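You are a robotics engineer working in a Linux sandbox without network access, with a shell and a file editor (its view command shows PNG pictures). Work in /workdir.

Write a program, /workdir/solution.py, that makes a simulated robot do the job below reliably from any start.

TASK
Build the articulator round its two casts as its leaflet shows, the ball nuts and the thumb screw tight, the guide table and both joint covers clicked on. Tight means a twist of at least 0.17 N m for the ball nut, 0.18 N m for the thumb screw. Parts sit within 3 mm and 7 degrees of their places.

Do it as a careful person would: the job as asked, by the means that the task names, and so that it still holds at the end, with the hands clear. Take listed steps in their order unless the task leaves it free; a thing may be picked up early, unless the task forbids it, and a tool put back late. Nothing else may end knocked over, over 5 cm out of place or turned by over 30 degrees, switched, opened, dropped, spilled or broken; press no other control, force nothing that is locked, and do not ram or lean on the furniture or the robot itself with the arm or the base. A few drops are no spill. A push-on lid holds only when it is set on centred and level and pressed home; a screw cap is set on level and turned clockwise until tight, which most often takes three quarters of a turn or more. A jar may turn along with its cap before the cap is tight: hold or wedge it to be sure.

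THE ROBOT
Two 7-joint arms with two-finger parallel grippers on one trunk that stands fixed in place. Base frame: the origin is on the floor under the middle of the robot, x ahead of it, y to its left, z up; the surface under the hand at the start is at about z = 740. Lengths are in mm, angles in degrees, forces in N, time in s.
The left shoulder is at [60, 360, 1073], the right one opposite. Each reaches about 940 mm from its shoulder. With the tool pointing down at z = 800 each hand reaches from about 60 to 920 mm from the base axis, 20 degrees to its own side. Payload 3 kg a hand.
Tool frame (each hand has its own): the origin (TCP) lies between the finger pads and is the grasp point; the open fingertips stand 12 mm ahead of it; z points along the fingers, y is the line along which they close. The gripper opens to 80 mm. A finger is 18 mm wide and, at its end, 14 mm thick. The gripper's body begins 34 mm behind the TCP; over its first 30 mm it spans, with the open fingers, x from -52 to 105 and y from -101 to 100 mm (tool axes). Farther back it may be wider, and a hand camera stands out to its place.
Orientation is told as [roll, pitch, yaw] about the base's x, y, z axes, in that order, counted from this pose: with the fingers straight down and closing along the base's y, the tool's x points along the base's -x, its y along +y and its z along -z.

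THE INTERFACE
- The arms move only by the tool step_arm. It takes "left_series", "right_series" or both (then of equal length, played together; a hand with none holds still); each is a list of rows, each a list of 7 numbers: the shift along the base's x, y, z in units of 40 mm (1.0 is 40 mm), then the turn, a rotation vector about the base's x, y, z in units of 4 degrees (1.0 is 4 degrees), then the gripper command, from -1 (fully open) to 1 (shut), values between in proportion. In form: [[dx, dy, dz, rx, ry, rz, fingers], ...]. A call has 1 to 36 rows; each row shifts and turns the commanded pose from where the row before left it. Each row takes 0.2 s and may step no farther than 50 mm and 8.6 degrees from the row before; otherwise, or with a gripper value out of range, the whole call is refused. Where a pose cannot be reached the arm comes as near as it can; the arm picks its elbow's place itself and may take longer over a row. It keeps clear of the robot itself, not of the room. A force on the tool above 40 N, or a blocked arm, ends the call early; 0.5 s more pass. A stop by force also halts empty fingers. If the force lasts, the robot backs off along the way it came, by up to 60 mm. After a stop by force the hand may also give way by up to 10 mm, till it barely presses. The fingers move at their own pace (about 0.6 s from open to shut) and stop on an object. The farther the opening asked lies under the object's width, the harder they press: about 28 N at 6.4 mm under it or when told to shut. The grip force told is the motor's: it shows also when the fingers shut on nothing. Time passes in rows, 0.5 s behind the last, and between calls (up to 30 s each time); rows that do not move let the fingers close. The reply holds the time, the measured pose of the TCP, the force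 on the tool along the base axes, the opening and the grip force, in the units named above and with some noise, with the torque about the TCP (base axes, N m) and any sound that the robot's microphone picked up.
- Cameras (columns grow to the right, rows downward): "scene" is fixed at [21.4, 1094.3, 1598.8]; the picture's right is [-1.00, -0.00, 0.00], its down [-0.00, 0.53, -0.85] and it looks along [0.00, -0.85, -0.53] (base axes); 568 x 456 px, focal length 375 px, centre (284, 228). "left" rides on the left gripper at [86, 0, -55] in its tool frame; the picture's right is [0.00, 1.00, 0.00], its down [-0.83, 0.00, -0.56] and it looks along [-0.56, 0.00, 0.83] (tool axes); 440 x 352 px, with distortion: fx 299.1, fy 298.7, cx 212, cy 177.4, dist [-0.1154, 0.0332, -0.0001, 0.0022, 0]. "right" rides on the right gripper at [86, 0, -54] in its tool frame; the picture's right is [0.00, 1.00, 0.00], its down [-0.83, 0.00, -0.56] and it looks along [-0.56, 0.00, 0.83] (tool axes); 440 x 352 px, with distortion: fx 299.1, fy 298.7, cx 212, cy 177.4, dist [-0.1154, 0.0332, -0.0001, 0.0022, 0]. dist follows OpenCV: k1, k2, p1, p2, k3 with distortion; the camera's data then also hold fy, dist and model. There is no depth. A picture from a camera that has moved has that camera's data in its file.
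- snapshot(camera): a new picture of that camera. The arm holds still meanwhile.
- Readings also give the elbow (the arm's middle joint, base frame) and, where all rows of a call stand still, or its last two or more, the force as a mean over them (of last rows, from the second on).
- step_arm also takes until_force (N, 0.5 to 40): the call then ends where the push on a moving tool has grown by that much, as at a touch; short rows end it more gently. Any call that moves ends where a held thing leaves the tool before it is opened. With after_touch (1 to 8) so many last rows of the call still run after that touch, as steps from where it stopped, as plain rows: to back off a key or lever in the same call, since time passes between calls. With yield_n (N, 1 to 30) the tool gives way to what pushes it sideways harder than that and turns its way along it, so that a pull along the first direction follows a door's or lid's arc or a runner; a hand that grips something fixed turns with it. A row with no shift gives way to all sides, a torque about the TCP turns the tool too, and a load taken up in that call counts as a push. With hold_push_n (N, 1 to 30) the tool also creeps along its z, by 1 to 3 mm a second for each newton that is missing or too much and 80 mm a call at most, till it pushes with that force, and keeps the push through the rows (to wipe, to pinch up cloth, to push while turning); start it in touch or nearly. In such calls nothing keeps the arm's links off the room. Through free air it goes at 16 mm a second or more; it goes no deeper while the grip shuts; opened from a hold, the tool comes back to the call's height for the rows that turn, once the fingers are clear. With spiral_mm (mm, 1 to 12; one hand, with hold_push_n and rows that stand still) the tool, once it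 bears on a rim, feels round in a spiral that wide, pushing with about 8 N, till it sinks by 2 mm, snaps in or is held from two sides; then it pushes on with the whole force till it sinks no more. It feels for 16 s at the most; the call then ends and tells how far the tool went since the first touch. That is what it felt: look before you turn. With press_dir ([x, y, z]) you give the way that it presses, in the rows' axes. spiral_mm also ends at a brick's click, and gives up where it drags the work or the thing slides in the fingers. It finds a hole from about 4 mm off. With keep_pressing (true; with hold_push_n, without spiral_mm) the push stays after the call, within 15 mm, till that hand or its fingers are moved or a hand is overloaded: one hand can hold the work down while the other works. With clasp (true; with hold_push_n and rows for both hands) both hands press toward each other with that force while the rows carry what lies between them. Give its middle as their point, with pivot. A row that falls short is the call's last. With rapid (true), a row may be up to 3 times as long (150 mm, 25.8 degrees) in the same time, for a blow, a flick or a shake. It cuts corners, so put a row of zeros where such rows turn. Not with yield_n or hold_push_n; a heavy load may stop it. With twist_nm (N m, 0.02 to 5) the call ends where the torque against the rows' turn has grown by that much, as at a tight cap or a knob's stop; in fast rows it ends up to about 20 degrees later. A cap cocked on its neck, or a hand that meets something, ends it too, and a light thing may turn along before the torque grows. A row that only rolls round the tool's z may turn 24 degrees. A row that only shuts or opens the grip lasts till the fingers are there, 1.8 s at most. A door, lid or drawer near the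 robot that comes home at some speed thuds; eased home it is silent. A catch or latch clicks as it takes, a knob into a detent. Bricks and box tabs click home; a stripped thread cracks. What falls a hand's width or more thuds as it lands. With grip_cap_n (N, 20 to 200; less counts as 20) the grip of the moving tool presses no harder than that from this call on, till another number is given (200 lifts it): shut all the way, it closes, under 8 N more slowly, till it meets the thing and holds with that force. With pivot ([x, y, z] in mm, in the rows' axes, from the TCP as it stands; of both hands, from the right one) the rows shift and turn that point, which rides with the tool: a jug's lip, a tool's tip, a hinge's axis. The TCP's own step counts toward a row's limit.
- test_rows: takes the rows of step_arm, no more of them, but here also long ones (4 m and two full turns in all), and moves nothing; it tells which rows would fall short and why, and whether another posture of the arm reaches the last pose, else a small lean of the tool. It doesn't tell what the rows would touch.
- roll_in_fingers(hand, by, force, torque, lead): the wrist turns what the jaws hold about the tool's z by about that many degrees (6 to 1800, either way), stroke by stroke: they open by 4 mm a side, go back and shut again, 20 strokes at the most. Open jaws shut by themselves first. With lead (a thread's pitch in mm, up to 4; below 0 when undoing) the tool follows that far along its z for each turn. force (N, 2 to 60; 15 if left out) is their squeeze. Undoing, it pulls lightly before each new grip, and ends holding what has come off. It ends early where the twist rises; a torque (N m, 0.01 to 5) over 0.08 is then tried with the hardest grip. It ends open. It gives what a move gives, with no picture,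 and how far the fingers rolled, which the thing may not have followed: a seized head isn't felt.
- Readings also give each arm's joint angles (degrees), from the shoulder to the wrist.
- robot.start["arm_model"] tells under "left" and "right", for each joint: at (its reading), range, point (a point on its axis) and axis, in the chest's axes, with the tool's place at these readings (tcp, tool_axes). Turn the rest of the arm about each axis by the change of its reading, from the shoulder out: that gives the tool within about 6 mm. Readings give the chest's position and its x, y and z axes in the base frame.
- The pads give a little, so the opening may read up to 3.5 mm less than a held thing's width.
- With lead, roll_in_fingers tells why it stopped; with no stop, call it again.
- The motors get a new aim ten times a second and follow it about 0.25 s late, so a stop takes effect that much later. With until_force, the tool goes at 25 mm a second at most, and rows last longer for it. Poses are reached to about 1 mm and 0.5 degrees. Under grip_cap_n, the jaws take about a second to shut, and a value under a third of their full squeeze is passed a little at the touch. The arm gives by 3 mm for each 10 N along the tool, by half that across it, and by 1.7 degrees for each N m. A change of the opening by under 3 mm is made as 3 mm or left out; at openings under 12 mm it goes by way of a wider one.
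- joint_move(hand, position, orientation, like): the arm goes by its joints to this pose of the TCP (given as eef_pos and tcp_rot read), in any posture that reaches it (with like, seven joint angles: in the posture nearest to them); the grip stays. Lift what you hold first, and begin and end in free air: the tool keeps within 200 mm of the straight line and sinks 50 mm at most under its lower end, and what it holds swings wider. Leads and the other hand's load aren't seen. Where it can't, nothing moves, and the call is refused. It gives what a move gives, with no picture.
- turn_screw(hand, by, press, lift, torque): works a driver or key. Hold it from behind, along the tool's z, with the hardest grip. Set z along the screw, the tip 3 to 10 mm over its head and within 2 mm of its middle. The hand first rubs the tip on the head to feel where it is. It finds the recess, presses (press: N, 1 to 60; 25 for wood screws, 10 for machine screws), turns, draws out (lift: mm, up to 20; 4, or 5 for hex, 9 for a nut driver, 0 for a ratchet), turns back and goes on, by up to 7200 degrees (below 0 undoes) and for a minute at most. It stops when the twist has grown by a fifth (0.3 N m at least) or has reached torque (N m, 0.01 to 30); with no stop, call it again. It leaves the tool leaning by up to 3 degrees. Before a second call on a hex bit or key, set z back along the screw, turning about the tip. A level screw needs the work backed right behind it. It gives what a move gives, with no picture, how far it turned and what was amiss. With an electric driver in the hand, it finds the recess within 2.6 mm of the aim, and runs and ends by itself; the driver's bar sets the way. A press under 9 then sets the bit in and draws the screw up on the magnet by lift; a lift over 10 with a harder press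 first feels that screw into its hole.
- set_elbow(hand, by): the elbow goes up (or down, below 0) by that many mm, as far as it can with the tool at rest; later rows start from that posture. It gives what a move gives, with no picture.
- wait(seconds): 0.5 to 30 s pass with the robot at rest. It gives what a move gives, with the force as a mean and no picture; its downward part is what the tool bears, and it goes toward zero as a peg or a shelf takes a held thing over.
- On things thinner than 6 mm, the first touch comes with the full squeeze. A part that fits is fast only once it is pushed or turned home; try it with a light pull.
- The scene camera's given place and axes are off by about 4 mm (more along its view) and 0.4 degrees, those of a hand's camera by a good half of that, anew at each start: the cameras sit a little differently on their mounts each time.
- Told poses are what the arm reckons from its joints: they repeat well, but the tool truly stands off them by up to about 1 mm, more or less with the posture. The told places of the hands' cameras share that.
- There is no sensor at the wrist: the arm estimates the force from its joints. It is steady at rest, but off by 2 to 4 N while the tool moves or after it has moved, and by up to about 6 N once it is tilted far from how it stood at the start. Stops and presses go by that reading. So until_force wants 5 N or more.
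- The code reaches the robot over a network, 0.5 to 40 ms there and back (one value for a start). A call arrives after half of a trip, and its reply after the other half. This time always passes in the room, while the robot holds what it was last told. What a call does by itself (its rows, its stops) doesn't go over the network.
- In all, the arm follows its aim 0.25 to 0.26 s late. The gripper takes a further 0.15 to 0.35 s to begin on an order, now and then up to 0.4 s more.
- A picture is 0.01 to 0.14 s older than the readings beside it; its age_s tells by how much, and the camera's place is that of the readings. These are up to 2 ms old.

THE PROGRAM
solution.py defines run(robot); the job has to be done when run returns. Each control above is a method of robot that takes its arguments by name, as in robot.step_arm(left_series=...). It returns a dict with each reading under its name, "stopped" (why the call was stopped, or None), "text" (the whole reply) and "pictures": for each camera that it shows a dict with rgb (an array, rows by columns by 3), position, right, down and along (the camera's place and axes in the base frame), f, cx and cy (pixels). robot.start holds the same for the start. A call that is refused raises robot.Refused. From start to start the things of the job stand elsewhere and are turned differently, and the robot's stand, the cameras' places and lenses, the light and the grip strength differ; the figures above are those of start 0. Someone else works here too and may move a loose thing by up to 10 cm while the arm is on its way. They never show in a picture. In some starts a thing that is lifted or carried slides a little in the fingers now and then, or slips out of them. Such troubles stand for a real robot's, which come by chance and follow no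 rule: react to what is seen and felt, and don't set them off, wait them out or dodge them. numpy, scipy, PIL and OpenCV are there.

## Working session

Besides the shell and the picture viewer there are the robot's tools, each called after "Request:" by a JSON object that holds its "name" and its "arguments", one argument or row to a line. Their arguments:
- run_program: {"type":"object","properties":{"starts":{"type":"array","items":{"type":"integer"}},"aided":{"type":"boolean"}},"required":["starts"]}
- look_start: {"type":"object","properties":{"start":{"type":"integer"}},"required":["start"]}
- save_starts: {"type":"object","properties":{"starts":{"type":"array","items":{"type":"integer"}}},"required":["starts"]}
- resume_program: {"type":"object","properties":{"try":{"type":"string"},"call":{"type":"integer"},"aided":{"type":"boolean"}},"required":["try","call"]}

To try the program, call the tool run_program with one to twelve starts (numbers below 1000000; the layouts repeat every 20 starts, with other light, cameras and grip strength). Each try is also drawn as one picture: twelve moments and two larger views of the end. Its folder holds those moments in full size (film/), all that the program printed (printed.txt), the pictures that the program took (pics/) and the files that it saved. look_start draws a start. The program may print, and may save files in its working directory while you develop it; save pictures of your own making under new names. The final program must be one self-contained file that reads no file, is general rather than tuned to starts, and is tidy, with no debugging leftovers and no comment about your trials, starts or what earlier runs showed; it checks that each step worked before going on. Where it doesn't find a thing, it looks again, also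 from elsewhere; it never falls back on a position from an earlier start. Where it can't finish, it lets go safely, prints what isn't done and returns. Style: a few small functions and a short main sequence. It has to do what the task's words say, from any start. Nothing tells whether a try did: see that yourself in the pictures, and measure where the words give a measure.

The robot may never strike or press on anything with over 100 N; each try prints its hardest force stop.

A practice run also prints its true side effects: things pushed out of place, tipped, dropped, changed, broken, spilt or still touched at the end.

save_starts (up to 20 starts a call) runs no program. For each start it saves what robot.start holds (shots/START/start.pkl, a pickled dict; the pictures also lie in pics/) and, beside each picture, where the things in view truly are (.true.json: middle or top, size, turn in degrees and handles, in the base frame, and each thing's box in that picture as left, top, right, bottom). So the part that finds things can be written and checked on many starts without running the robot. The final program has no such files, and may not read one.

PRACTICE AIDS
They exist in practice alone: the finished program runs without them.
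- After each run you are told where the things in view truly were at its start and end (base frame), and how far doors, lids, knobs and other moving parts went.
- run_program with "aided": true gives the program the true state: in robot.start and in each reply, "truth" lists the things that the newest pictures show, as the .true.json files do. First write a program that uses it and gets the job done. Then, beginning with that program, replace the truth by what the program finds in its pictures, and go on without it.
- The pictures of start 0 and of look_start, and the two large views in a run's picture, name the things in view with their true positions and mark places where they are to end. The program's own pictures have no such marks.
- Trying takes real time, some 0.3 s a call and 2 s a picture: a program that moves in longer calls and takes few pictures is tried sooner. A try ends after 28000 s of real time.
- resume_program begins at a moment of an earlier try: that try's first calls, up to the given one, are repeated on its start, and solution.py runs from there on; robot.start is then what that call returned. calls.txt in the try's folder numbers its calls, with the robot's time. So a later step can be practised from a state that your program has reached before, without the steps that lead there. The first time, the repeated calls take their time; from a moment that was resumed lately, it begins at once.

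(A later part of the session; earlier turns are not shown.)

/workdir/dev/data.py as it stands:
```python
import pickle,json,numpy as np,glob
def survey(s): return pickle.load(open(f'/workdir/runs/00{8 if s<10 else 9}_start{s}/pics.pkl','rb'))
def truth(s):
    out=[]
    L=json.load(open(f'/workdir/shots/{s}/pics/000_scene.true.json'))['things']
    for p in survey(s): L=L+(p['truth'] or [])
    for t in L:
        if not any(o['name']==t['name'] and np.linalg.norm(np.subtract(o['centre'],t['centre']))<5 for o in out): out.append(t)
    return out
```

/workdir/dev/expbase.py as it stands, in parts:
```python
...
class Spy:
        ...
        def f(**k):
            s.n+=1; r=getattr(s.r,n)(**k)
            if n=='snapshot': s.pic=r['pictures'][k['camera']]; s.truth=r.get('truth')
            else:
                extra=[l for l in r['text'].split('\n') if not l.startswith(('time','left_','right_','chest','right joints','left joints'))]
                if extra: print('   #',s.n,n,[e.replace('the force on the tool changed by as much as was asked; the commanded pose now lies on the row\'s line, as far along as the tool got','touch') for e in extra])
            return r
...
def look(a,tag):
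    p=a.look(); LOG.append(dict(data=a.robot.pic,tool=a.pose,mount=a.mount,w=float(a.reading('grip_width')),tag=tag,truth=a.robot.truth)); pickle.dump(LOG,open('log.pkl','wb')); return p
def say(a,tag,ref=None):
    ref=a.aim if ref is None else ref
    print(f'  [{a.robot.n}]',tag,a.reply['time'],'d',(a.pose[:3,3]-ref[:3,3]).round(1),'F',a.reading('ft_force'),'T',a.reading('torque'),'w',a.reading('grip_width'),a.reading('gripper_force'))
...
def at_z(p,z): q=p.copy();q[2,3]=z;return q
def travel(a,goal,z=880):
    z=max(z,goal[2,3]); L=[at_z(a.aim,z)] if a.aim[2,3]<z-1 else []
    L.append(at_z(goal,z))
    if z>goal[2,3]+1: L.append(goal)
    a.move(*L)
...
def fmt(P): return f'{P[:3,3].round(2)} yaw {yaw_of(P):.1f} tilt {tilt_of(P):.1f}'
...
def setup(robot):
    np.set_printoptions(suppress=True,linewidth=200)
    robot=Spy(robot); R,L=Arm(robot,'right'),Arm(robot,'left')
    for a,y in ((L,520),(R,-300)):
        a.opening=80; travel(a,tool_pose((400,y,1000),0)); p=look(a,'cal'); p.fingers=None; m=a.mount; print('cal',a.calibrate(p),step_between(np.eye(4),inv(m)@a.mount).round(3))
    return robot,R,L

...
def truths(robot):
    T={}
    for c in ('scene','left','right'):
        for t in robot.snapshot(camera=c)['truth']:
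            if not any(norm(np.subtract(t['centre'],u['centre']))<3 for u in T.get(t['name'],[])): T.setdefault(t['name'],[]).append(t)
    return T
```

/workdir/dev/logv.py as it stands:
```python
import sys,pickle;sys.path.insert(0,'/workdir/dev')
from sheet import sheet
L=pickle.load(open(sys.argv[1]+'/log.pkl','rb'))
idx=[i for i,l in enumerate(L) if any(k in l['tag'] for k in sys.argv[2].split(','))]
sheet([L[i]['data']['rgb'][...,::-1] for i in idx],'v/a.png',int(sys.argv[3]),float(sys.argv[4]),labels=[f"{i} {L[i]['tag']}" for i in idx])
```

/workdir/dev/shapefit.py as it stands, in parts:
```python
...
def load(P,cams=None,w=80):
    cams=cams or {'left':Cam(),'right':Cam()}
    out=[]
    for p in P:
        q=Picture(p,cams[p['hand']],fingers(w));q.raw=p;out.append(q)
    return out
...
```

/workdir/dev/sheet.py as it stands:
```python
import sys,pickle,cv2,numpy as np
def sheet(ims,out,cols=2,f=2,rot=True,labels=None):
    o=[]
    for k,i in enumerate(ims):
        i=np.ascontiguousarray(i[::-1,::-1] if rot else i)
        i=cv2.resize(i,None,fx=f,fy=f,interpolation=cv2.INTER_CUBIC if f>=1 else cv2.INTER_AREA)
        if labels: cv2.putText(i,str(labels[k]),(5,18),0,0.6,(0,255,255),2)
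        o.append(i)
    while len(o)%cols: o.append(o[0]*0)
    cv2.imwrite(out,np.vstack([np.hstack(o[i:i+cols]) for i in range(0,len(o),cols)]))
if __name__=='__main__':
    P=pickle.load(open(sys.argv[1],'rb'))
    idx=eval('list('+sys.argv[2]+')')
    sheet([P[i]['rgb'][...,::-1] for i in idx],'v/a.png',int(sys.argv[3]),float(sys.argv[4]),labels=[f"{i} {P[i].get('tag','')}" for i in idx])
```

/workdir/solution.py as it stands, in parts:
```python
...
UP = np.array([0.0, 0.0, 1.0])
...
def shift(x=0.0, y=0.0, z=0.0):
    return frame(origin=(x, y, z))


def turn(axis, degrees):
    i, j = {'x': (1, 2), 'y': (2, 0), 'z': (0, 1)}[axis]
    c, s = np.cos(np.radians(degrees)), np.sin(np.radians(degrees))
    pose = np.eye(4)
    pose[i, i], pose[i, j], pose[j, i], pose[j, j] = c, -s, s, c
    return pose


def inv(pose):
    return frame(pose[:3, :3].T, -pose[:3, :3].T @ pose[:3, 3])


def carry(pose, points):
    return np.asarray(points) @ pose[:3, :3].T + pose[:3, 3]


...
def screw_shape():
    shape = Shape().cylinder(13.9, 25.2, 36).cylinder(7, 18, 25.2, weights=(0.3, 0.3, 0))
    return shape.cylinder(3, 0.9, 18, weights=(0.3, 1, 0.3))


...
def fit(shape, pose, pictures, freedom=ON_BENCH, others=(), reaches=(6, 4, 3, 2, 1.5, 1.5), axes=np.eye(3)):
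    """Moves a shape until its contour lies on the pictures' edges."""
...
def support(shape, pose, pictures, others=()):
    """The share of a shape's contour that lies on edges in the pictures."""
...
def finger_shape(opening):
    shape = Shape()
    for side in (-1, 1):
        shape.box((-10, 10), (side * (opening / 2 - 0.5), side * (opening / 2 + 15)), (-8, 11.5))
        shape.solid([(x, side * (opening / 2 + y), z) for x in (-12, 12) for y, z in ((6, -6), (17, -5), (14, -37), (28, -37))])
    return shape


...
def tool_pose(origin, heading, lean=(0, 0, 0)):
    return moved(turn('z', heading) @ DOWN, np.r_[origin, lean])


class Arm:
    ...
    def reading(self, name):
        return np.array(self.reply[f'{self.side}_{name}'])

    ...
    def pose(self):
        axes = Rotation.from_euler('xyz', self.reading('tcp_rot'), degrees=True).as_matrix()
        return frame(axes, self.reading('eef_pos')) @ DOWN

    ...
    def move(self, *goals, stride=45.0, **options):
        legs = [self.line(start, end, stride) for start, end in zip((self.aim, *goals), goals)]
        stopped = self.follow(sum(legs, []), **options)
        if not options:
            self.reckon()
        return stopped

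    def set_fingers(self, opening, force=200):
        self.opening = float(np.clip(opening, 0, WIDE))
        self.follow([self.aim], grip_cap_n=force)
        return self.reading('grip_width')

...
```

```bash
cd /workdir; cut -c1-230 runs/023_start4/printed.txt | head -80; tail -5 runs/023_start4/calls.txt | cut -c1-200
```

```text
start 229.0 hd 27 z 852.6 (-15.0, 839.0) -90.0 -93.0 -94.0 Fz -0.7 T -0.1
long 93 231.4 hd -67 z 852.3 (-109.0, 838.0) -90.0 -94.0 -94.0 Fz 3.0 T -0.02
long 363 241.1 hd -67 z 850.9 (-19.0, 838.0) -90.0 -94.0 -95.0 Fz 0.0 T -0.14
long 633 250.4 hd -67 z 850.9 (70.0, 837.0) -90.0 -94.0 -94.0 Fz 2.7 T 0.16
long 903 259.9 hd -67 z 849.7 (160.0, 836.0) -90.0 -94.0 -94.0 Fz 2.8 T -0.1
long 1173 270.3 hd -67 z 849.3 (-110.0, 835.0) -90.0 -94.0 -94.0 Fz 2.3 T -0.16
long 1443 280.4 hd -67 z 848.4 (-20.0, 835.0) -90.0 -94.0 -94.0 Fz 2.5 T -0.03
long 1713 290.5 hd -68 z 847.9 (69.0, 834.0) -90.0 -94.0 -94.0 Fz 2.7 T -0.12
long 1880 299.2 hd 37 z 847.9 (-98.0, 833.0) -90.0 -94.0 -94.0 Fz 3.6 T -0.06
short 1904 False 300.6 hd 12 z 847.8 (-122.0, 833.0) -90.0 -94.0 -94.0 Fz 13.1 T -0.05
short 1928 False 301.9 hd -12 z 847.6 (-146.0, 833.0) -90.0 -94.0 -94.0 Fz 10.9 T -0.02
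short 1952 False 303.4 hd -36 z 847.4 (-170.0, 833.0) -90.0 -94.0 -94.0 Fz 13.7 T -0.13
short 1976 False 304.8 hd -60 z 847.2 (166.0, 833.0) -90.0 -94.0 -94.0 Fz 12.2 T -0.12
short 2000 False 312.6 hd 179 z 822.3 [] -90.0 -107.0 -107.0 Fz 0.2 T 0.12
cal 0.8193078339150136 [-1.255  0.002  4.522 -0.     0.     0.003]
cal 0.8172342605381951 [ 0.506 -0.31   6.68   0.     0.    -0.002]
frame [560.47 -43.5  740.  ] yaw -107.1 tilt 0.0 0.4356706510454379
PICK ball nut
  seen [280.2  143.44 740.  ] yaw -0.0 tilt 0.0 0.6700596214121552
  [16] at grip 335.3 d [-0.1 -0.4 -0.3] F [-0.2  1.2 -0.1] T [ 0.24 -0.03 -0.02] w 44.4 0.1
  [18] closed 337.1 d [-0.5 -0.5 -0.2] F [ 0.1  1.1 -0.4] T [ 0.14 -0.02 -0.04] w 24.2 32.5
  closed [280.42 142.93 740.  ] yaw -0.0 tilt 0.0 0.5948812424266665 in hand [0.69 0.03 0.3 ] yaw -0.2 tilt 0.1
  [20] hover 341.8 d [-0.2 -0.3 -0.3] F [-0.3 -0.6  1.5] T [ 0.08 -0.04  0.08] w 24.2 33.0
  held [ 0.03 -0.05  0.25] yaw -0.1 tilt 1.4 0.6260493558527587
  [22] near 343.4 d [-0.4 -0.   0.3] F [ 0.2 -0.6  0.4] T [0.15 0.07 0.01] w 24.2 33.3
  [23] down 345.6 d [ 0.3 -0.  -0.1] F [-2.5 -1.2  6.4] T [ 0.09 -0.07  0.19] w 24.2 33.2
start 345.6 hd 13 z 852.7 (55.0, 839.0) -90.0 -107.0 -107.0 Fz 6.4 T 0.19
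long 72 347.7 hd -58 z 852.5 (-16.0, 838.0) -90.0 -107.0 -107.0 Fz 9.8 T 0.01
long 342 358.6 hd -59 z 852.3 (73.0, 838.0) -90.0 -107.0 -107.0 Fz 0.2 T -0.09
long 612 368.5 hd -59 z 851.1 (163.0, 837.0) -90.0 -107.0 -107.0 Fz 1.1 T -0.07
long 882 378.0 hd -59 z 851.0 (-107.0, 836.0) -90.0 -107.0 -107.0 Fz 1.5 T -0.07
long 1152 387.4 hd -59 z 850.0 (-18.0, 835.0) -90.0 -107.0 -107.0 Fz 2.4 T -0.15
long 1422 397.9 hd -58 z 849.0 (72.0, 835.0) -90.0 -107.0 -107.0 Fz -0.2 T -0.06
long 1692 407.4 hd -59 z 848.2 (162.0, 834.0) -90.0 -107.0 -107.0 Fz -1.1 T -0.06
long 1880 416.7 hd 23 z 848.0 (-27.0, 833.0) -90.0 -107.0 -107.0 Fz 1.3 T 0.03
short 1904 False 418.1 hd -1 z 847.9 (-51.0, 833.0) -90.0 -107.0 -107.0 Fz 11.9 T -0.01
short 1928 False 419.6 hd -25 z 847.8 (-75.0, 833.0) -90.0 -107.0 -107.0 Fz 12.1 T -0.04
short 1952 False 420.9 hd -49 z 847.7 (-100.0, 833.0) -90.0 -107.0 -107.0 Fz 12.6 T -0.08
short 1977 False 428.9 hd 188 z 837.3 [] -90.0 -121.0 -121.0 Fz 10.8 T 0.07
  [89] open 430.9 d [0.1 0.2 0.2] F [ 0.   0.4 -1.2] T [0.07 0.01 0.01] w 35.0 0.2
frame [598.81 -33.99 740.  ] yaw -117.9 tilt 0.0 0.41866446132046004
PICK upper articulator frame
  seen [546.44 160.98 740.  ] yaw -89.9 tilt 0.0 0.7370300124896065
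  [101] at grip 449.1 d [-0.6 -0.  -1.2] F [ 0.1 -0.3  0.3] T [ 0.3   0.09 -0.03] w 62.0 0.1
  [103] closed 450.8 d [-0.6 -0.  -1.2] F [-0.3 -0.3  0.6] T [ 0.25  0.2  -0.12] w 42.0 32.9
  closed [546.11 161.24 740.  ] yaw -89.9 tilt 0.0 0.48444913531495337 in hand [-0.3   0.37  1.56] yaw -0.1 tilt 0.2
  [105] hover 454.6 d [-0.1 -0.4 -0.6] F [ 0.1  0.9 -1.1] T [0.15 0.14 0.03] w 42.0 33.5
  held [ 0.33  0.92 -0.83] yaw 0.2 tilt 0.6 0.5833978151642466
  [107] near 456.2 d [-0.6 -0.2 -0.8] F [ 0.3  1.1 -1.4] T [0.11 0.04 0.08] w 42.0 33.0
   # 108 step_arm ['stopped in row 11 (right hand): touch']
  [108] down 458.9 d [-0.1 -0.1  0.5] F [ 0.6  0.3 -2.4] T [0.17 0.05 0.1 ] w 42.0 33.1
  [109] open 459.9 d [0.  0.  0.2] F [ 0.4  0.3 -0.1] T [0.18 0.03 0.1 ] w 51.9 0.0
      upper articulator frame [  0.5  -5.2 110. ] [104. 115.] -118.0 0 {}
PICK incisal pin
  seen [ 671.63 -323.3   744.  ] yaw 0.0 tilt 0.0 0.5827955419032184
  [114] at grip 466.2 d [-0.2  0.4  0.1] F [-0.7 -0.1  0.3] T [ 0.07 -0.17  0.08] w 35.0 0.1
  [116] closed 467.4 d [-0.2  0.3  0.3] F [-0.7 -0.2  0.3] T [ 0.04 -0.19  0.05] w 14.3 33.6
  closed [ 671.55 -323.37  744.  ] yaw 0.0 tilt 0.0 0.3204183104804025 in hand [ 0.35 -0.27 -0.3 ] yaw -0.0 tilt 0.1
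  [118] hover 471.0 d [-0.4  0.2 -0.1] F [ 0.2 -1.2 -2.9] T [ 0.23 -0.14  0.06] w 14.3 33.0
  held [ 0.81 -2.12  1.35] yaw -0.0 tilt 1.8 0.6710568988595554
  [120] near 472.6 d [-0.2 -0.1  0.2] F [ 0.3  0.5 -1.6] T [ 0.02 -0.12  0.03] w 14.3 32.9
   # 121 step_arm ['stopped in row 21 (right hand): touch']
  [121] down 477.4 d [ 0.2 -0.3 -0.1] F [-0.2  0.6  1.4] T [ 0.15 -0.2   0.09] w 14.3 33.0
  [122] open 478.5 d [0. 0. 0.] F [-0.4  0.5  1. ] T [ 0.16 -0.19  0.09] w 25.3 0.1
      incisal pin [  1.1 -70.5  87. ] [ 27. 147.] -77.0 0 {}
[598.81335705 -33.98736688 740.0006249 ]
344 472.6 s step_arm
345 477.4 s step_arm
346 478.5 s step_arm
347 480.1 s step_arm
348 480.1 s snapshot
```

```bash
cd /workdir
cat > /tmp/a.py <<'E'
import sys;sys.path.insert(0,'dev')
from data import *
for s in range(20):
    T=truth(s)
    sc=[t for t in T if t['name']=='thumb screw']; f=[t for t in T if t['name']=='lower articulator frame'][0]
    print(s,[(t['centre'],t['tilt'],t['yaw'],t['foot_top_z']) for t in sc],f['centre'][:2], 'L',round(np.hypot(f['centre'][0]-60,f['centre'][1]-360)), [(t['name'],t['tilt']) for t in T if t['tilt']>3 and t['name']!='thumb screw' and 'leaf' not in t['name']])
print(sorted({t['name'] for s in range(20) for t in truth(s)}))
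E
python /tmp/a.py; python -c "
import pickle;d=pickle.load(open('shots/0/start.pkl','rb'));print(d['arm_model'])"
```

```text
0 [([638.0, -19.0, 750.0], 64, -21.0, [724.0, 775.0])] [580.0, -136.0] L 719 []
1 [([830.0, -253.0, 758.0], 180, 0.0, [740.0, 776.0])] [574.0, 21.0] L 616 []
2 [([419.0, 150.0, 758.0], 180, -179.0, [740.0, 776.0])] [579.0, -75.0] L 677 []
3 [([403.0, 90.0, 758.0], 180, 138.0, [740.0, 776.0])] [573.0, -76.0] L 673 []
4 [([768.0, 130.0, 758.0], 180, -33.0, [740.0, 776.0])] [581.0, -52.0] L 664 []
5 [([833.0, 220.0, 758.0], 180, 93.0, [740.0, 776.0])] [687.0, -75.0] L 763 []
6 [([722.0, -116.0, 758.0], 180, -81.0, [740.0, 776.0])] [573.0, -103.0] L 691 []
7 [([583.0, 191.0, 758.0], 180, 96.0, [740.0, 776.0])] [581.0, -39.0] L 656 []
8 [([475.0, 281.0, 758.0], 180, -10.0, [740.0, 776.0])] [578.0, 10.0] L 625 []
9 [([610.0, -119.0, 758.0], 180, -87.0, [740.0, 776.0])] [577.0, -204.0] L 765 []
10 [([542.0, 69.0, 764.0], 93, -1.0, [747.0, 781.0])] [601.0, -70.0] L 691 []
11 [([732.0, -137.0, 758.0], 180, -71.0, [740.0, 776.0])] [576.0, -93.0] L 687 []
12 [([553.0, 143.0, 758.0], 180, -175.0, [740.0, 776.0])] [572.0, -176.0] L 741 []
13 [([782.0, -192.0, 758.0], 180, -35.0, [740.0, 776.0])] [672.0, 4.0] L 708 []
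14 [([720.0, 226.0, 764.0], 94, 133.0, [749.0, 780.0])] [668.0, -34.0] L 724 []
15 [([469.0, -192.0, 758.0], 180, -147.0, [740.0, 776.0])] [643.0, -119.0] L 755 []
16 [([631.0, -450.0, 758.0], 180, -51.0, [740.0, 776.0])] [608.0, -165.0] L 759 []
17 [([458.0, -67.0, 758.0], 180, -93.0, [740.0, 776.0])] [628.0, -142.0] L 758 []
18 [([576.0, 128.0, 758.0], 180, -16.0, [740.0, 776.0])] [629.0, -159.0] L 770 []
19 [([870.0, -159.0, 758.0], 180, -7.0, [740.0, 776.0])] [677.0, -121.0] L 782 []
['articulator crossbar', 'articulator leaflet', 'articulator pillar', 'ball nut', 'bridge mould', 'clamp spring', 'flask clamp base', 'incisal guide table', 'incisal pin', 'joint cover', 'lower articulator frame', 'lower flask half', 'lower mounting plate', 'molar die', 'mounted lower cast', 'mounted upper cast', 'numbered cast base', 'pillar rack', 'screw rack', 'thumb screw', 'upper articulator frame', 'upper mounting plate', 'wax bite record']
{'left': {'at': [29.32, -3.18, 6.05, 127.37, 0.41, 55.86, 35.07], 'range': [[-164.0, 164.0], [-99.0, 99.0], [-164.0, 164.0], [6.0, 174.0], [-164.0, 164.0], [-33.0, 179.0], [-209.0, 119.0]], 'point': [[60.0, 360.0, 0.0], [60.0, 360.0, 0.0], [44.7, 368.6, 315.5], [111.9, 320.9, 320.1], [409.2, 111.0, 172.4], [409.2, 111.0, 172.4], [481.1, 60.4, 65.3]], 'axis': [[0.0, 0.0, -1.0], [0.4897, 0.8719, 0.0], [0.0484, -0.0272, -0.9985], [0.5787, 0.8155, 0.0059], [-0.6764, 0.4759, 0.5621], [0.5754, 0.8178, 0.0], [0.001, -0.0007, 1.0]], 'slides': [False, False, False, False, False, False, False], 'tcp': [481.0, 60.5, -34.7], 'tool_axes': [[-1.0, 0.0011, 0.001], [0.0011, 1.0, 0.0007], [-0.001, 0.0007, -1.0]]}, 'right': {'at': [0.75, -12.04, 2.24, 140.1, 0.59, 51.9, 2.6], 'range': [[-164.0, 164.0], [-99.0, 99.0], [-164.0, 164.0], [6.0, 174.0], [-164.0, 164.0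], [-33.0, 179.0], [-209.0, 119.0]], 'point': [[60.0, -360.0, 0.0], [60.0, -360.0, 0.0], [-5.9, -360.9, 309.1], [74.7, -356.6, 326.2], [427.5, -339.9, 154.4], [427.5, -339.9, 154.4], [515.4, -335.9, 47.4]], 'axis': [[0.0, 0.0, 1.0], [-0.013, 0.9999, 0.0], [-0.2085, -0.0027, 0.978], [-0.0513, 0.9987, -0.0082], [0.7864, 0.0354, -0.6167], [-0.0449, 0.999, 0.0], [0.0004, 0.0, -1.0]], 'slides': [False, False, False, False, False, False, False], 'tcp': [515.4, -335.9, -52.6], 'tool_axes': [[-1.0, 0.0005, -0.0004], [0.0005, 1.0, 0.0], [0.0004, 0.0, -1.0]]}}
```

View /workdir/v/mosaic.png

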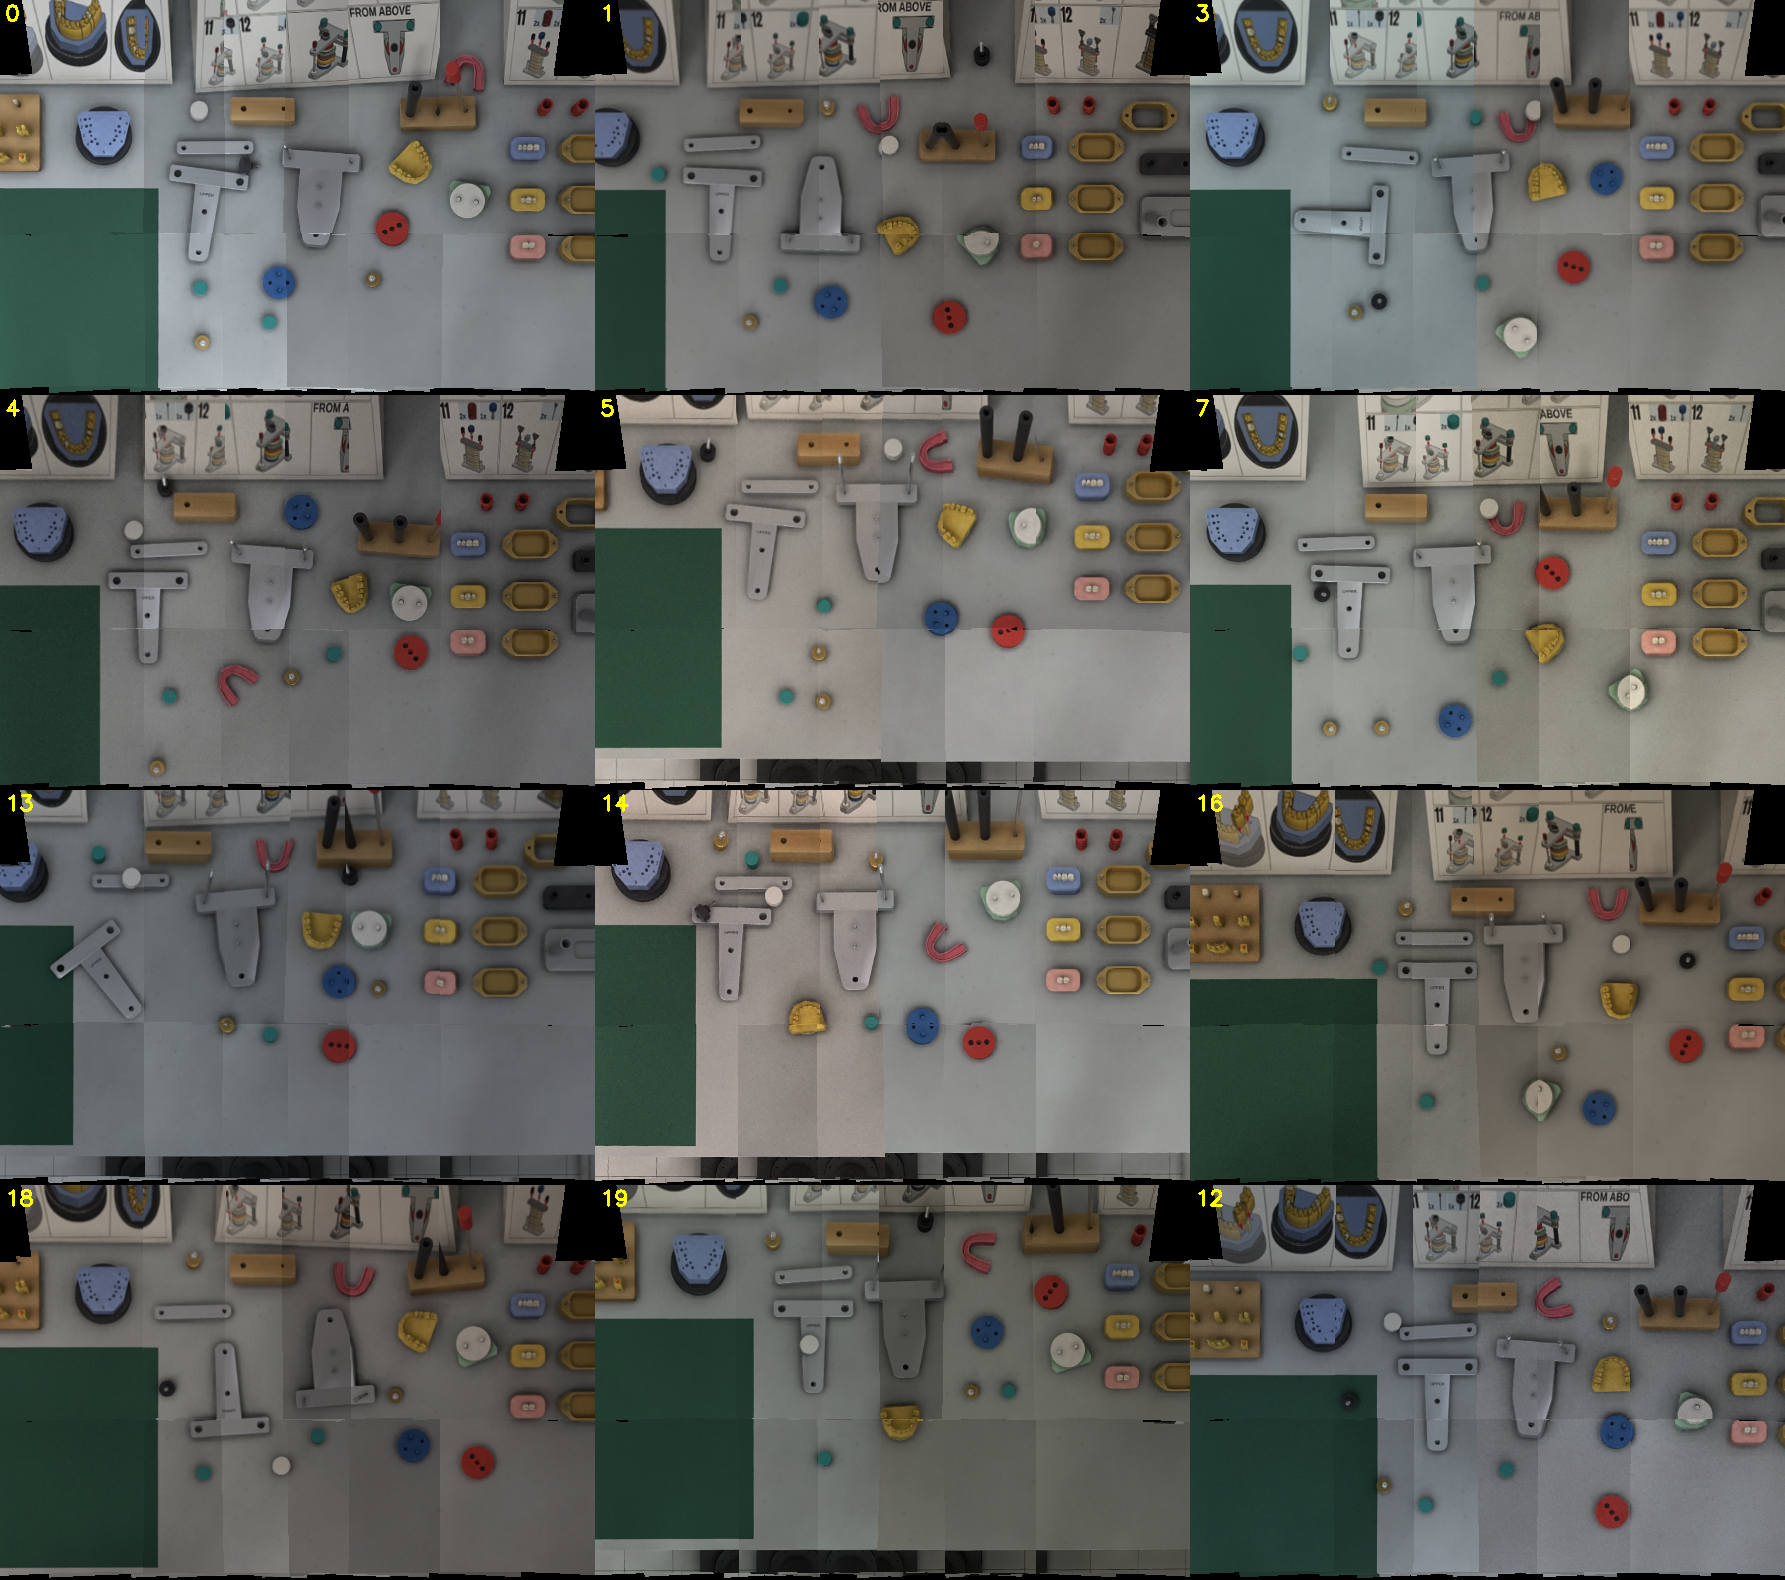

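```bash
cd /workdir; cat > dev/exp9.py <<'E'
FLIP=turn('x',180)
def handover(robot,A,B,T):
    t=T['thumb screw'][0]; sh=screw_shape(); P=shift(t['centre'][0],t['centre'][1],776)@FLIP
    out=P[:3,3]-A.shoulder; h=np.degrees(np.arctan2(out[1],out[0]))
    g=tool_pose(P[:3,3]-UP*4,0); A.opening=26
    travel(A,g@shift(z=-65),960); p=look(A,'pre'); P=fit(sh,P,[p],(30,30,.01,.01,.01,.01)); print(fmt(P),support(sh,P,[p]))
    A.move(tool_pose(P[:3,3]-UP*4,0),stride=25); look(A,'at'); A.set_fingers(0); say(A,'closed'); p=look(A,'closed'); P=fit(sh,P,[p],(30,30,.01,.01,.01,.01)); print(fmt(P),support(sh,P,[p]))
    H=inv(A.pose)@P; print('H',fmt(H))
    A.move(at_z(A.aim,960)); M=np.array([430,0,960.])
    A.move(tool_pose(M+(0,A.sign*200,0),0),tool_pose(M+(0,A.sign*15,0),0,(-A.sign*np.pi/2,0,0))); say(A,'present'); print(A.reading('joint angles'),A.reading('elbow'))
    S=A.pose@H; lean=(-B.sign*np.pi/2,0,0); hb=90*B.sign; B.opening=48
    B.move(tool_pose(M+(0,B.sign*250,0),0),tool_pose(carry(S,(0,0,33)),hb,lean)@shift(z=-50)); say(B,'face'); print(B.reading('joint angles'),B.reading('elbow'))
    p=look(B,'face'); look(A,'face A'); Q=fit(sh,S,[p],(3,3,3,1,1,1),others=[(finger_shape(6),A.pose)]); print('seen by B',fmt(inv(S)@Q),support(sh,Q,[p]))
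    B.move(tool_pose(carry(S,(0,0,33)),hb,lean),stride=10); say(B,'at head'); p=look(B,'at head'); look(A,'at head A'); say(A,'A')
    Q=fit(sh,S,[p],(3,3,3,1,1,1),others=[(finger_shape(6),A.pose)]); print('seen by B',fmt(inv(S)@Q),support(sh,Q,[p]))
    B.set_fingers(0); say(B,'shut'); look(B,'shut'); A.set_fingers(24); say(A,'open'); A.move(A.aim@shift(z=-80),stride=20); p=look(B,'got')
    H=inv(B.pose)@S; Q=fit(sh,S,[p],(3,3,3,5,5,5)); print('H',fmt(H),'seen',fmt(inv(B.pose)@Q),support(sh,Q,[p]))
    A.move(tool_pose((400,A.sign*520,1000),0)); B.move(tool_pose(M+(0,B.sign*100,0),0)); p=look(B,'down')
    Q=fit(sh,B.pose@H,[p],(3,3,3,5,5,5)); print('seen',fmt(inv(B.pose)@Q),support(sh,Q,[p]),B.pose[:3,3],[t for t in robot.truth if t['name']=='thumb screw'])
    return H
def run(robot):
    robot,R,L=setup(robot); T=truths(robot)
    A,B=(L,R) if T['thumb screw'][0]['centre'][1]>0 else (R,L)
    H=handover(robot,A,B,T)
E
cat src/[1-4]*.py dev/expbase.py dev/exp9.py > solution.py
```

```text
(no output)
```

Request:
{"name": "run_program", "arguments": {
  "starts": [4,17],
  "aided": true
}}

```text
start 4: the program ran to its end; ended at 40 s after 29 calls; force stops 0; side effects: ar screw is still touched; picture: runs/024_start4/film.png
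truly, at the start (base frame, mm): lower articulator frame middle [581.0, -52.0, 791.0], turned -94.0 degrees; articulator pillar middle [680.0, -227.0, 799.0], turned -94.0 degrees; articulator pillar middle [677.0, -277.0, 799.0], turned -94.0 degrees; articulator crossbar middle [661.0, 125.0, 745.0], turned -87.0 degrees; lower mounting plate middle [727.0, -106.0, 747.0], turned -133.0 degrees; mounted lower cast middle [585.0, -194.0, 757.0], turned -74.0 degrees; wax bite record middle [430.0, 10.0, 744.0], turned 138.0 degrees; mounted upper cast middle [571.0, -293.0, 759.0], turned -97.0 degrees; upper mounting plate middle [481.0, -297.0, 745.0], turned -141.0 degrees; upper articulator frame middle [541.0, 161.0, 745.0], turned -90.0 degrees; incisal pin middle [673.0, -325.0, 804.0], turned -94.0 degrees; ball nut middle [281.0, 144.0, 752.0], turned 43.0 degrees; ball nut middle [437.0, -89.0, 752.0], turned -42.0 degrees; incisal guide table middle [692.0, 188.0, 749.0], turned -126.0 degrees; thumb screw middle [768.0, 130.0, 758.0], turned -33.0 degrees; joint cover middle [403.0, 123.0, 747.0], turned 119.0 degrees
truly, at the end (base frame, mm): lower articulator frame middle [581.0, -52.0, 791.0], turned -94.0 degrees; articulator pillar middle [680.0, -227.0, 799.0], turned -94.0 degrees; articulator pillar middle [677.0, -277.0, 799.0], turned -94.0 degrees; articulator crossbar middle [661.0, 125.0, 745.0], turned -87.0 degrees; lower mounting plate middle [727.0, -106.0, 747.0], turned -133.0 degrees; mounted lower cast middle [585.0, -194.0, 757.0], turned -74.0 degrees; wax bite record middle [430.0, 10.0, 744.0], turned 138.0 degrees; mounted upper cast middle [571.0, -293.0, 759.0], turned -97.0 degrees; upper mounting plate middle [481.0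, -297.0, 745.0], turned -141.0 degrees; upper articulator frame middle [541.0, 161.0, 745.0], turned -90.0 degrees; incisal pin middle [673.0, -325.0, 804.0], turned -94.0 degrees; ball nut middle [281.0, 144.0, 752.0], turned 43.0 degrees; ball nut middle [437.0, -89.0, 752.0], turned -42.0 degrees; incisal guide table middle [692.0, 188.0, 749.0], turned -126.0 degrees; thumb screw middle [431.0, -99.0, 946.0], turned 123.0 degrees; joint cover middle [403.0, 123.0, 747.0], turned 119.0 degrees
cal 0.8124629887105397 [-1.113  0.324  4.814 -0.     0.     0.004]
cal 0.8305459979787048 [ 0.378  0.505  7.576 -0.     0.     0.001]
[769.08 130.33 776.  ] yaw -144.6 tilt 180.0 0.53998918145789
  [12] closed 11.9 d [ 0.2  0.1 -0.1] F [-1.2  0.1  1.1] T [-0.01 -0.11  0.15] w 4.4 32.9
[769.69 130.5  776.  ] yaw -155.2 tilt 180.0 0.49251626693768147
H [-0.4   0.11 -4.1 ] yaw 179.9 tilt 0.1
  [15] present 19.0 d [ 0.3 -0.1  0.1] F [ 3.1 -3.6  0.5] T [-0.02  0.45 -0.12] w 4.4 33.1
[ 31.6  11.8  -9.6 146.2 111.3  83.8 -68.7] [ 190.   295.9 1366.1]
  [16] face 25.2 d [-0.7  1.2  0.2] F [ 1.8 -3.6 -2. ] T [ 0.18  0.09 -0.38] w 48.0 0.0
[ 23.3   9.8  -8.3 149.2 104.7  85.9  20.8] [ 188.1 -318.1 1371.1]
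seen by B [-1.48 -0.07 -1.81] yaw 0.0 tilt 0.2 0.5773576264178056
  [19] at head 27.2 d [-0.6  1.3  0.2] F [ 2.2 -3.9 -2.4] T [ 0.19  0.15 -0.33] w 48.0 0.0
  [21] A 19.0 d [ 0.3 -0.1  0.1] F [ 3.1 -3.6  0.5] T [-0.02  0.45 -0.12] w 4.4 33.1
seen by B [-1.46 -0.78 -1.87] yaw -0.0 tilt 0.9 0.39128949743557345
  [22] shut 28.9 d [-0.9  1.1  0.1] F [ 0.  -4.1 -2.2] T [ 0.18  0.24 -0.27] w 26.4 33.1
  [24] open 30.1 d [ 0.3  0.2 -0. ] F [ 2.6 -3.6  0.2] T [-0.03  0.2  -0.1 ] w 23.5 0.1
H [-0.22  1.21 31.6 ] yaw -22.7 tilt 179.6 seen [-0.34  0.5  33.29] yaw 64.9 tilt 178.9 0.43686028983717407
seen [-0.04  1.77 31.54] yaw -14.6 tilt 178.4 0.2983507178410264 [429.9 -98.4 960.6] [{'name': 'thumb screw', 'centre': [431.0, -99.0, 946.0], 'size': [28.0, 28.0, 36.0], 'yaw': 123.0, 'tilt': 0, 'foot_top_z': [928.0, 964.0]}]

start 17: the program ran to its end; ended at 39 s after 29 calls; force stops 0; side effects: ar screw is still touched; picture: runs/024_start17/film.png
truly, at the start (base frame, mm): lower articulator frame middle [628.0, -142.0, 791.0], turned -72.0 degrees; articulator pillar middle [764.0, -323.0, 799.0], turned -84.0 degrees; articulator pillar middle [769.0, -373.0, 799.0], turned -84.0 degrees; articulator crossbar middle [720.0, 45.0, 745.0], turned -90.0 degrees; lower mounting plate middle [656.0, -314.0, 747.0], turned 139.0 degrees; mounted lower cast middle [470.0, -170.0, 757.0], turned 94.0 degrees; wax bite record middle [777.0, -230.0, 744.0], turned -89.0 degrees; mounted upper cast middle [353.0, -275.0, 759.0], turned -161.0 degrees; upper mounting plate middle [518.0, -311.0, 745.0], turned -71.0 degrees; upper articulator frame middle [594.0, 69.0, 745.0], turned -79.0 degrees; incisal pin middle [774.0, -421.0, 804.0], turned -84.0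 degrees; ball nut middle [344.0, -28.0, 752.0], turned 64.0 degrees; ball nut middle [497.0, -79.0, 752.0], turned -11.0 degrees; incisal guide table middle [773.0, 93.0, 749.0], turned 155.0 degrees; thumb screw middle [458.0, -67.0, 758.0], turned -93.0 degrees; joint cover middle [776.0, -138.0, 747.0], turned -72.0 degrees
truly, at the end (base frame, mm): lower articulator frame middle [628.0, -142.0, 791.0], turned -72.0 degrees; articulator pillar middle [764.0, -323.0, 799.0], turned -84.0 degrees; articulator pillar middle [769.0, -373.0, 799.0], turned -84.0 degrees; articulator crossbar middle [720.0, 45.0, 745.0], turned -90.0 degrees; lower mounting plate middle [656.0, -314.0, 747.0], turned 139.0 degrees; mounted lower cast middle [470.0, -170.0, 757.0], turned 94.0 degrees; wax bite record middle [777.0, -230.0, 744.0], turned -89.0 degrees; mounted upper cast middle [353.0, -275.0, 759.0], turned -161.0 degrees; upper mounting plate middle [518.0, -311.0, 745.0], turned -71.0 degrees; upper articulator frame middle [594.0, 69.0, 745.0], turned -79.0 degrees; incisal pin middle [774.0, -421.0, 804.0], turned -84.0 degrees; ball nut middle [344.0, -28.0, 752.0], turned 64.0 degrees; ball nut middle [497.0, -79.0, 752.0], turned -11.0 degrees; thumb screw middle [431.0, 99.0, 945.0], turned 4.0 degrees; joint cover middle [776.0, -138.0, 747.0], turned -72.0 degrees; joint cover middle [443.0, -276.0, 747.0], turned -71.0 degrees
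cal 0.7712215541588343 [-0.341  0.539  1.047 -0.     0.    -0.004]
cal 0.8435504408250653 [-0.153  2.16   6.21  -0.     0.     0.003]
[458.3  -66.82 776.  ] yaw 140.4 tilt 180.0 0.627794590629526
  [12] closed 11.0 d [-0.3 -0.7 -0.4] F [ 1.3  0.9 -0.1] T [-0.06  0.    0.08] w 4.6 28.8
[458.62 -67.78 776.  ] yaw 134.3 tilt 180.0 0.5459896068643697
H [-0.72 -0.19 -4.4 ] yaw 179.9 tilt 0.1
  [15] present 17.2 d [ 0.2 -0.3  0. ] F [-2.  -1.5 -0.8] T [-0.32 -0.3  -0.41] w 4.6 29.4
[ 24.7  11.3  -2.5 146.4 111.1  81.9 -69.1] [ 191.1 -304.  1367. ]
  [16] face 24.4 d [ 1.4 -0.8  0.5] F [-2.3 -0.4 -0.9] T [ 0.09  0.05 -0.21] w 48.0 0.0
[ 27.8  10.4 -13.  148.6 104.9  86.9  21.2] [ 189.   313.  1368.9]
seen by B [-0.79  0.47 -2.49] yaw -0.0 tilt 0.1 0.5724735755271376
  [19] at head 26.3 d [ 0.7 -0.3  0.3] F [-2.2 -1.  -0.2] T [ 0.25 -0.11 -0.13] w 48.0 0.0
  [21] A 17.2 d [ 0.2 -0.3  0. ] F [-2.  -1.5 -0.8] T [-0.32 -0.3  -0.41] w 4.6 29.4
seen by B [-0.78  0.18 -1.68] yaw 0.0 tilt 0.3 0.5059857912647712
  [22] shut 27.5 d [ 0.1 -0.1  0.3] F [-4.5 -0.6 -0.1] T [ 0.25 -0.12 -0.19] w 26.4 29.2
  [24] open 28.6 d [-0.5 -0.4 -0.2] F [-1.4 -1.6  1. ] T [-0.3  -0.49 -0.29] w 23.6 0.1
H [-0.37  0.34 32.8 ] yaw 36.8 tilt 179.8 seen [ 1.16  0.42 33.78] yaw -44.8 tilt 177.9 0.49585765636253243
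seen [-0.63  0.59 34.5 ] yaw 61.1 tilt 178.8 0.5284292094527194 [430.1  98.3 960.5] [{'name': 'thumb screw', 'centre': [431.0, 99.0, 945.0], 'size': [28.0, 28.0, 36.0], 'yaw': 4.0, 'tilt': 1, 'foot_top_z': [926.0, 963.0]}]
```

```bash
cd /workdir; python dev/logv.py runs/024_start4 "pre,at,closed,face,shut,got,down" 4 0.9
```

```text
(no output)
```

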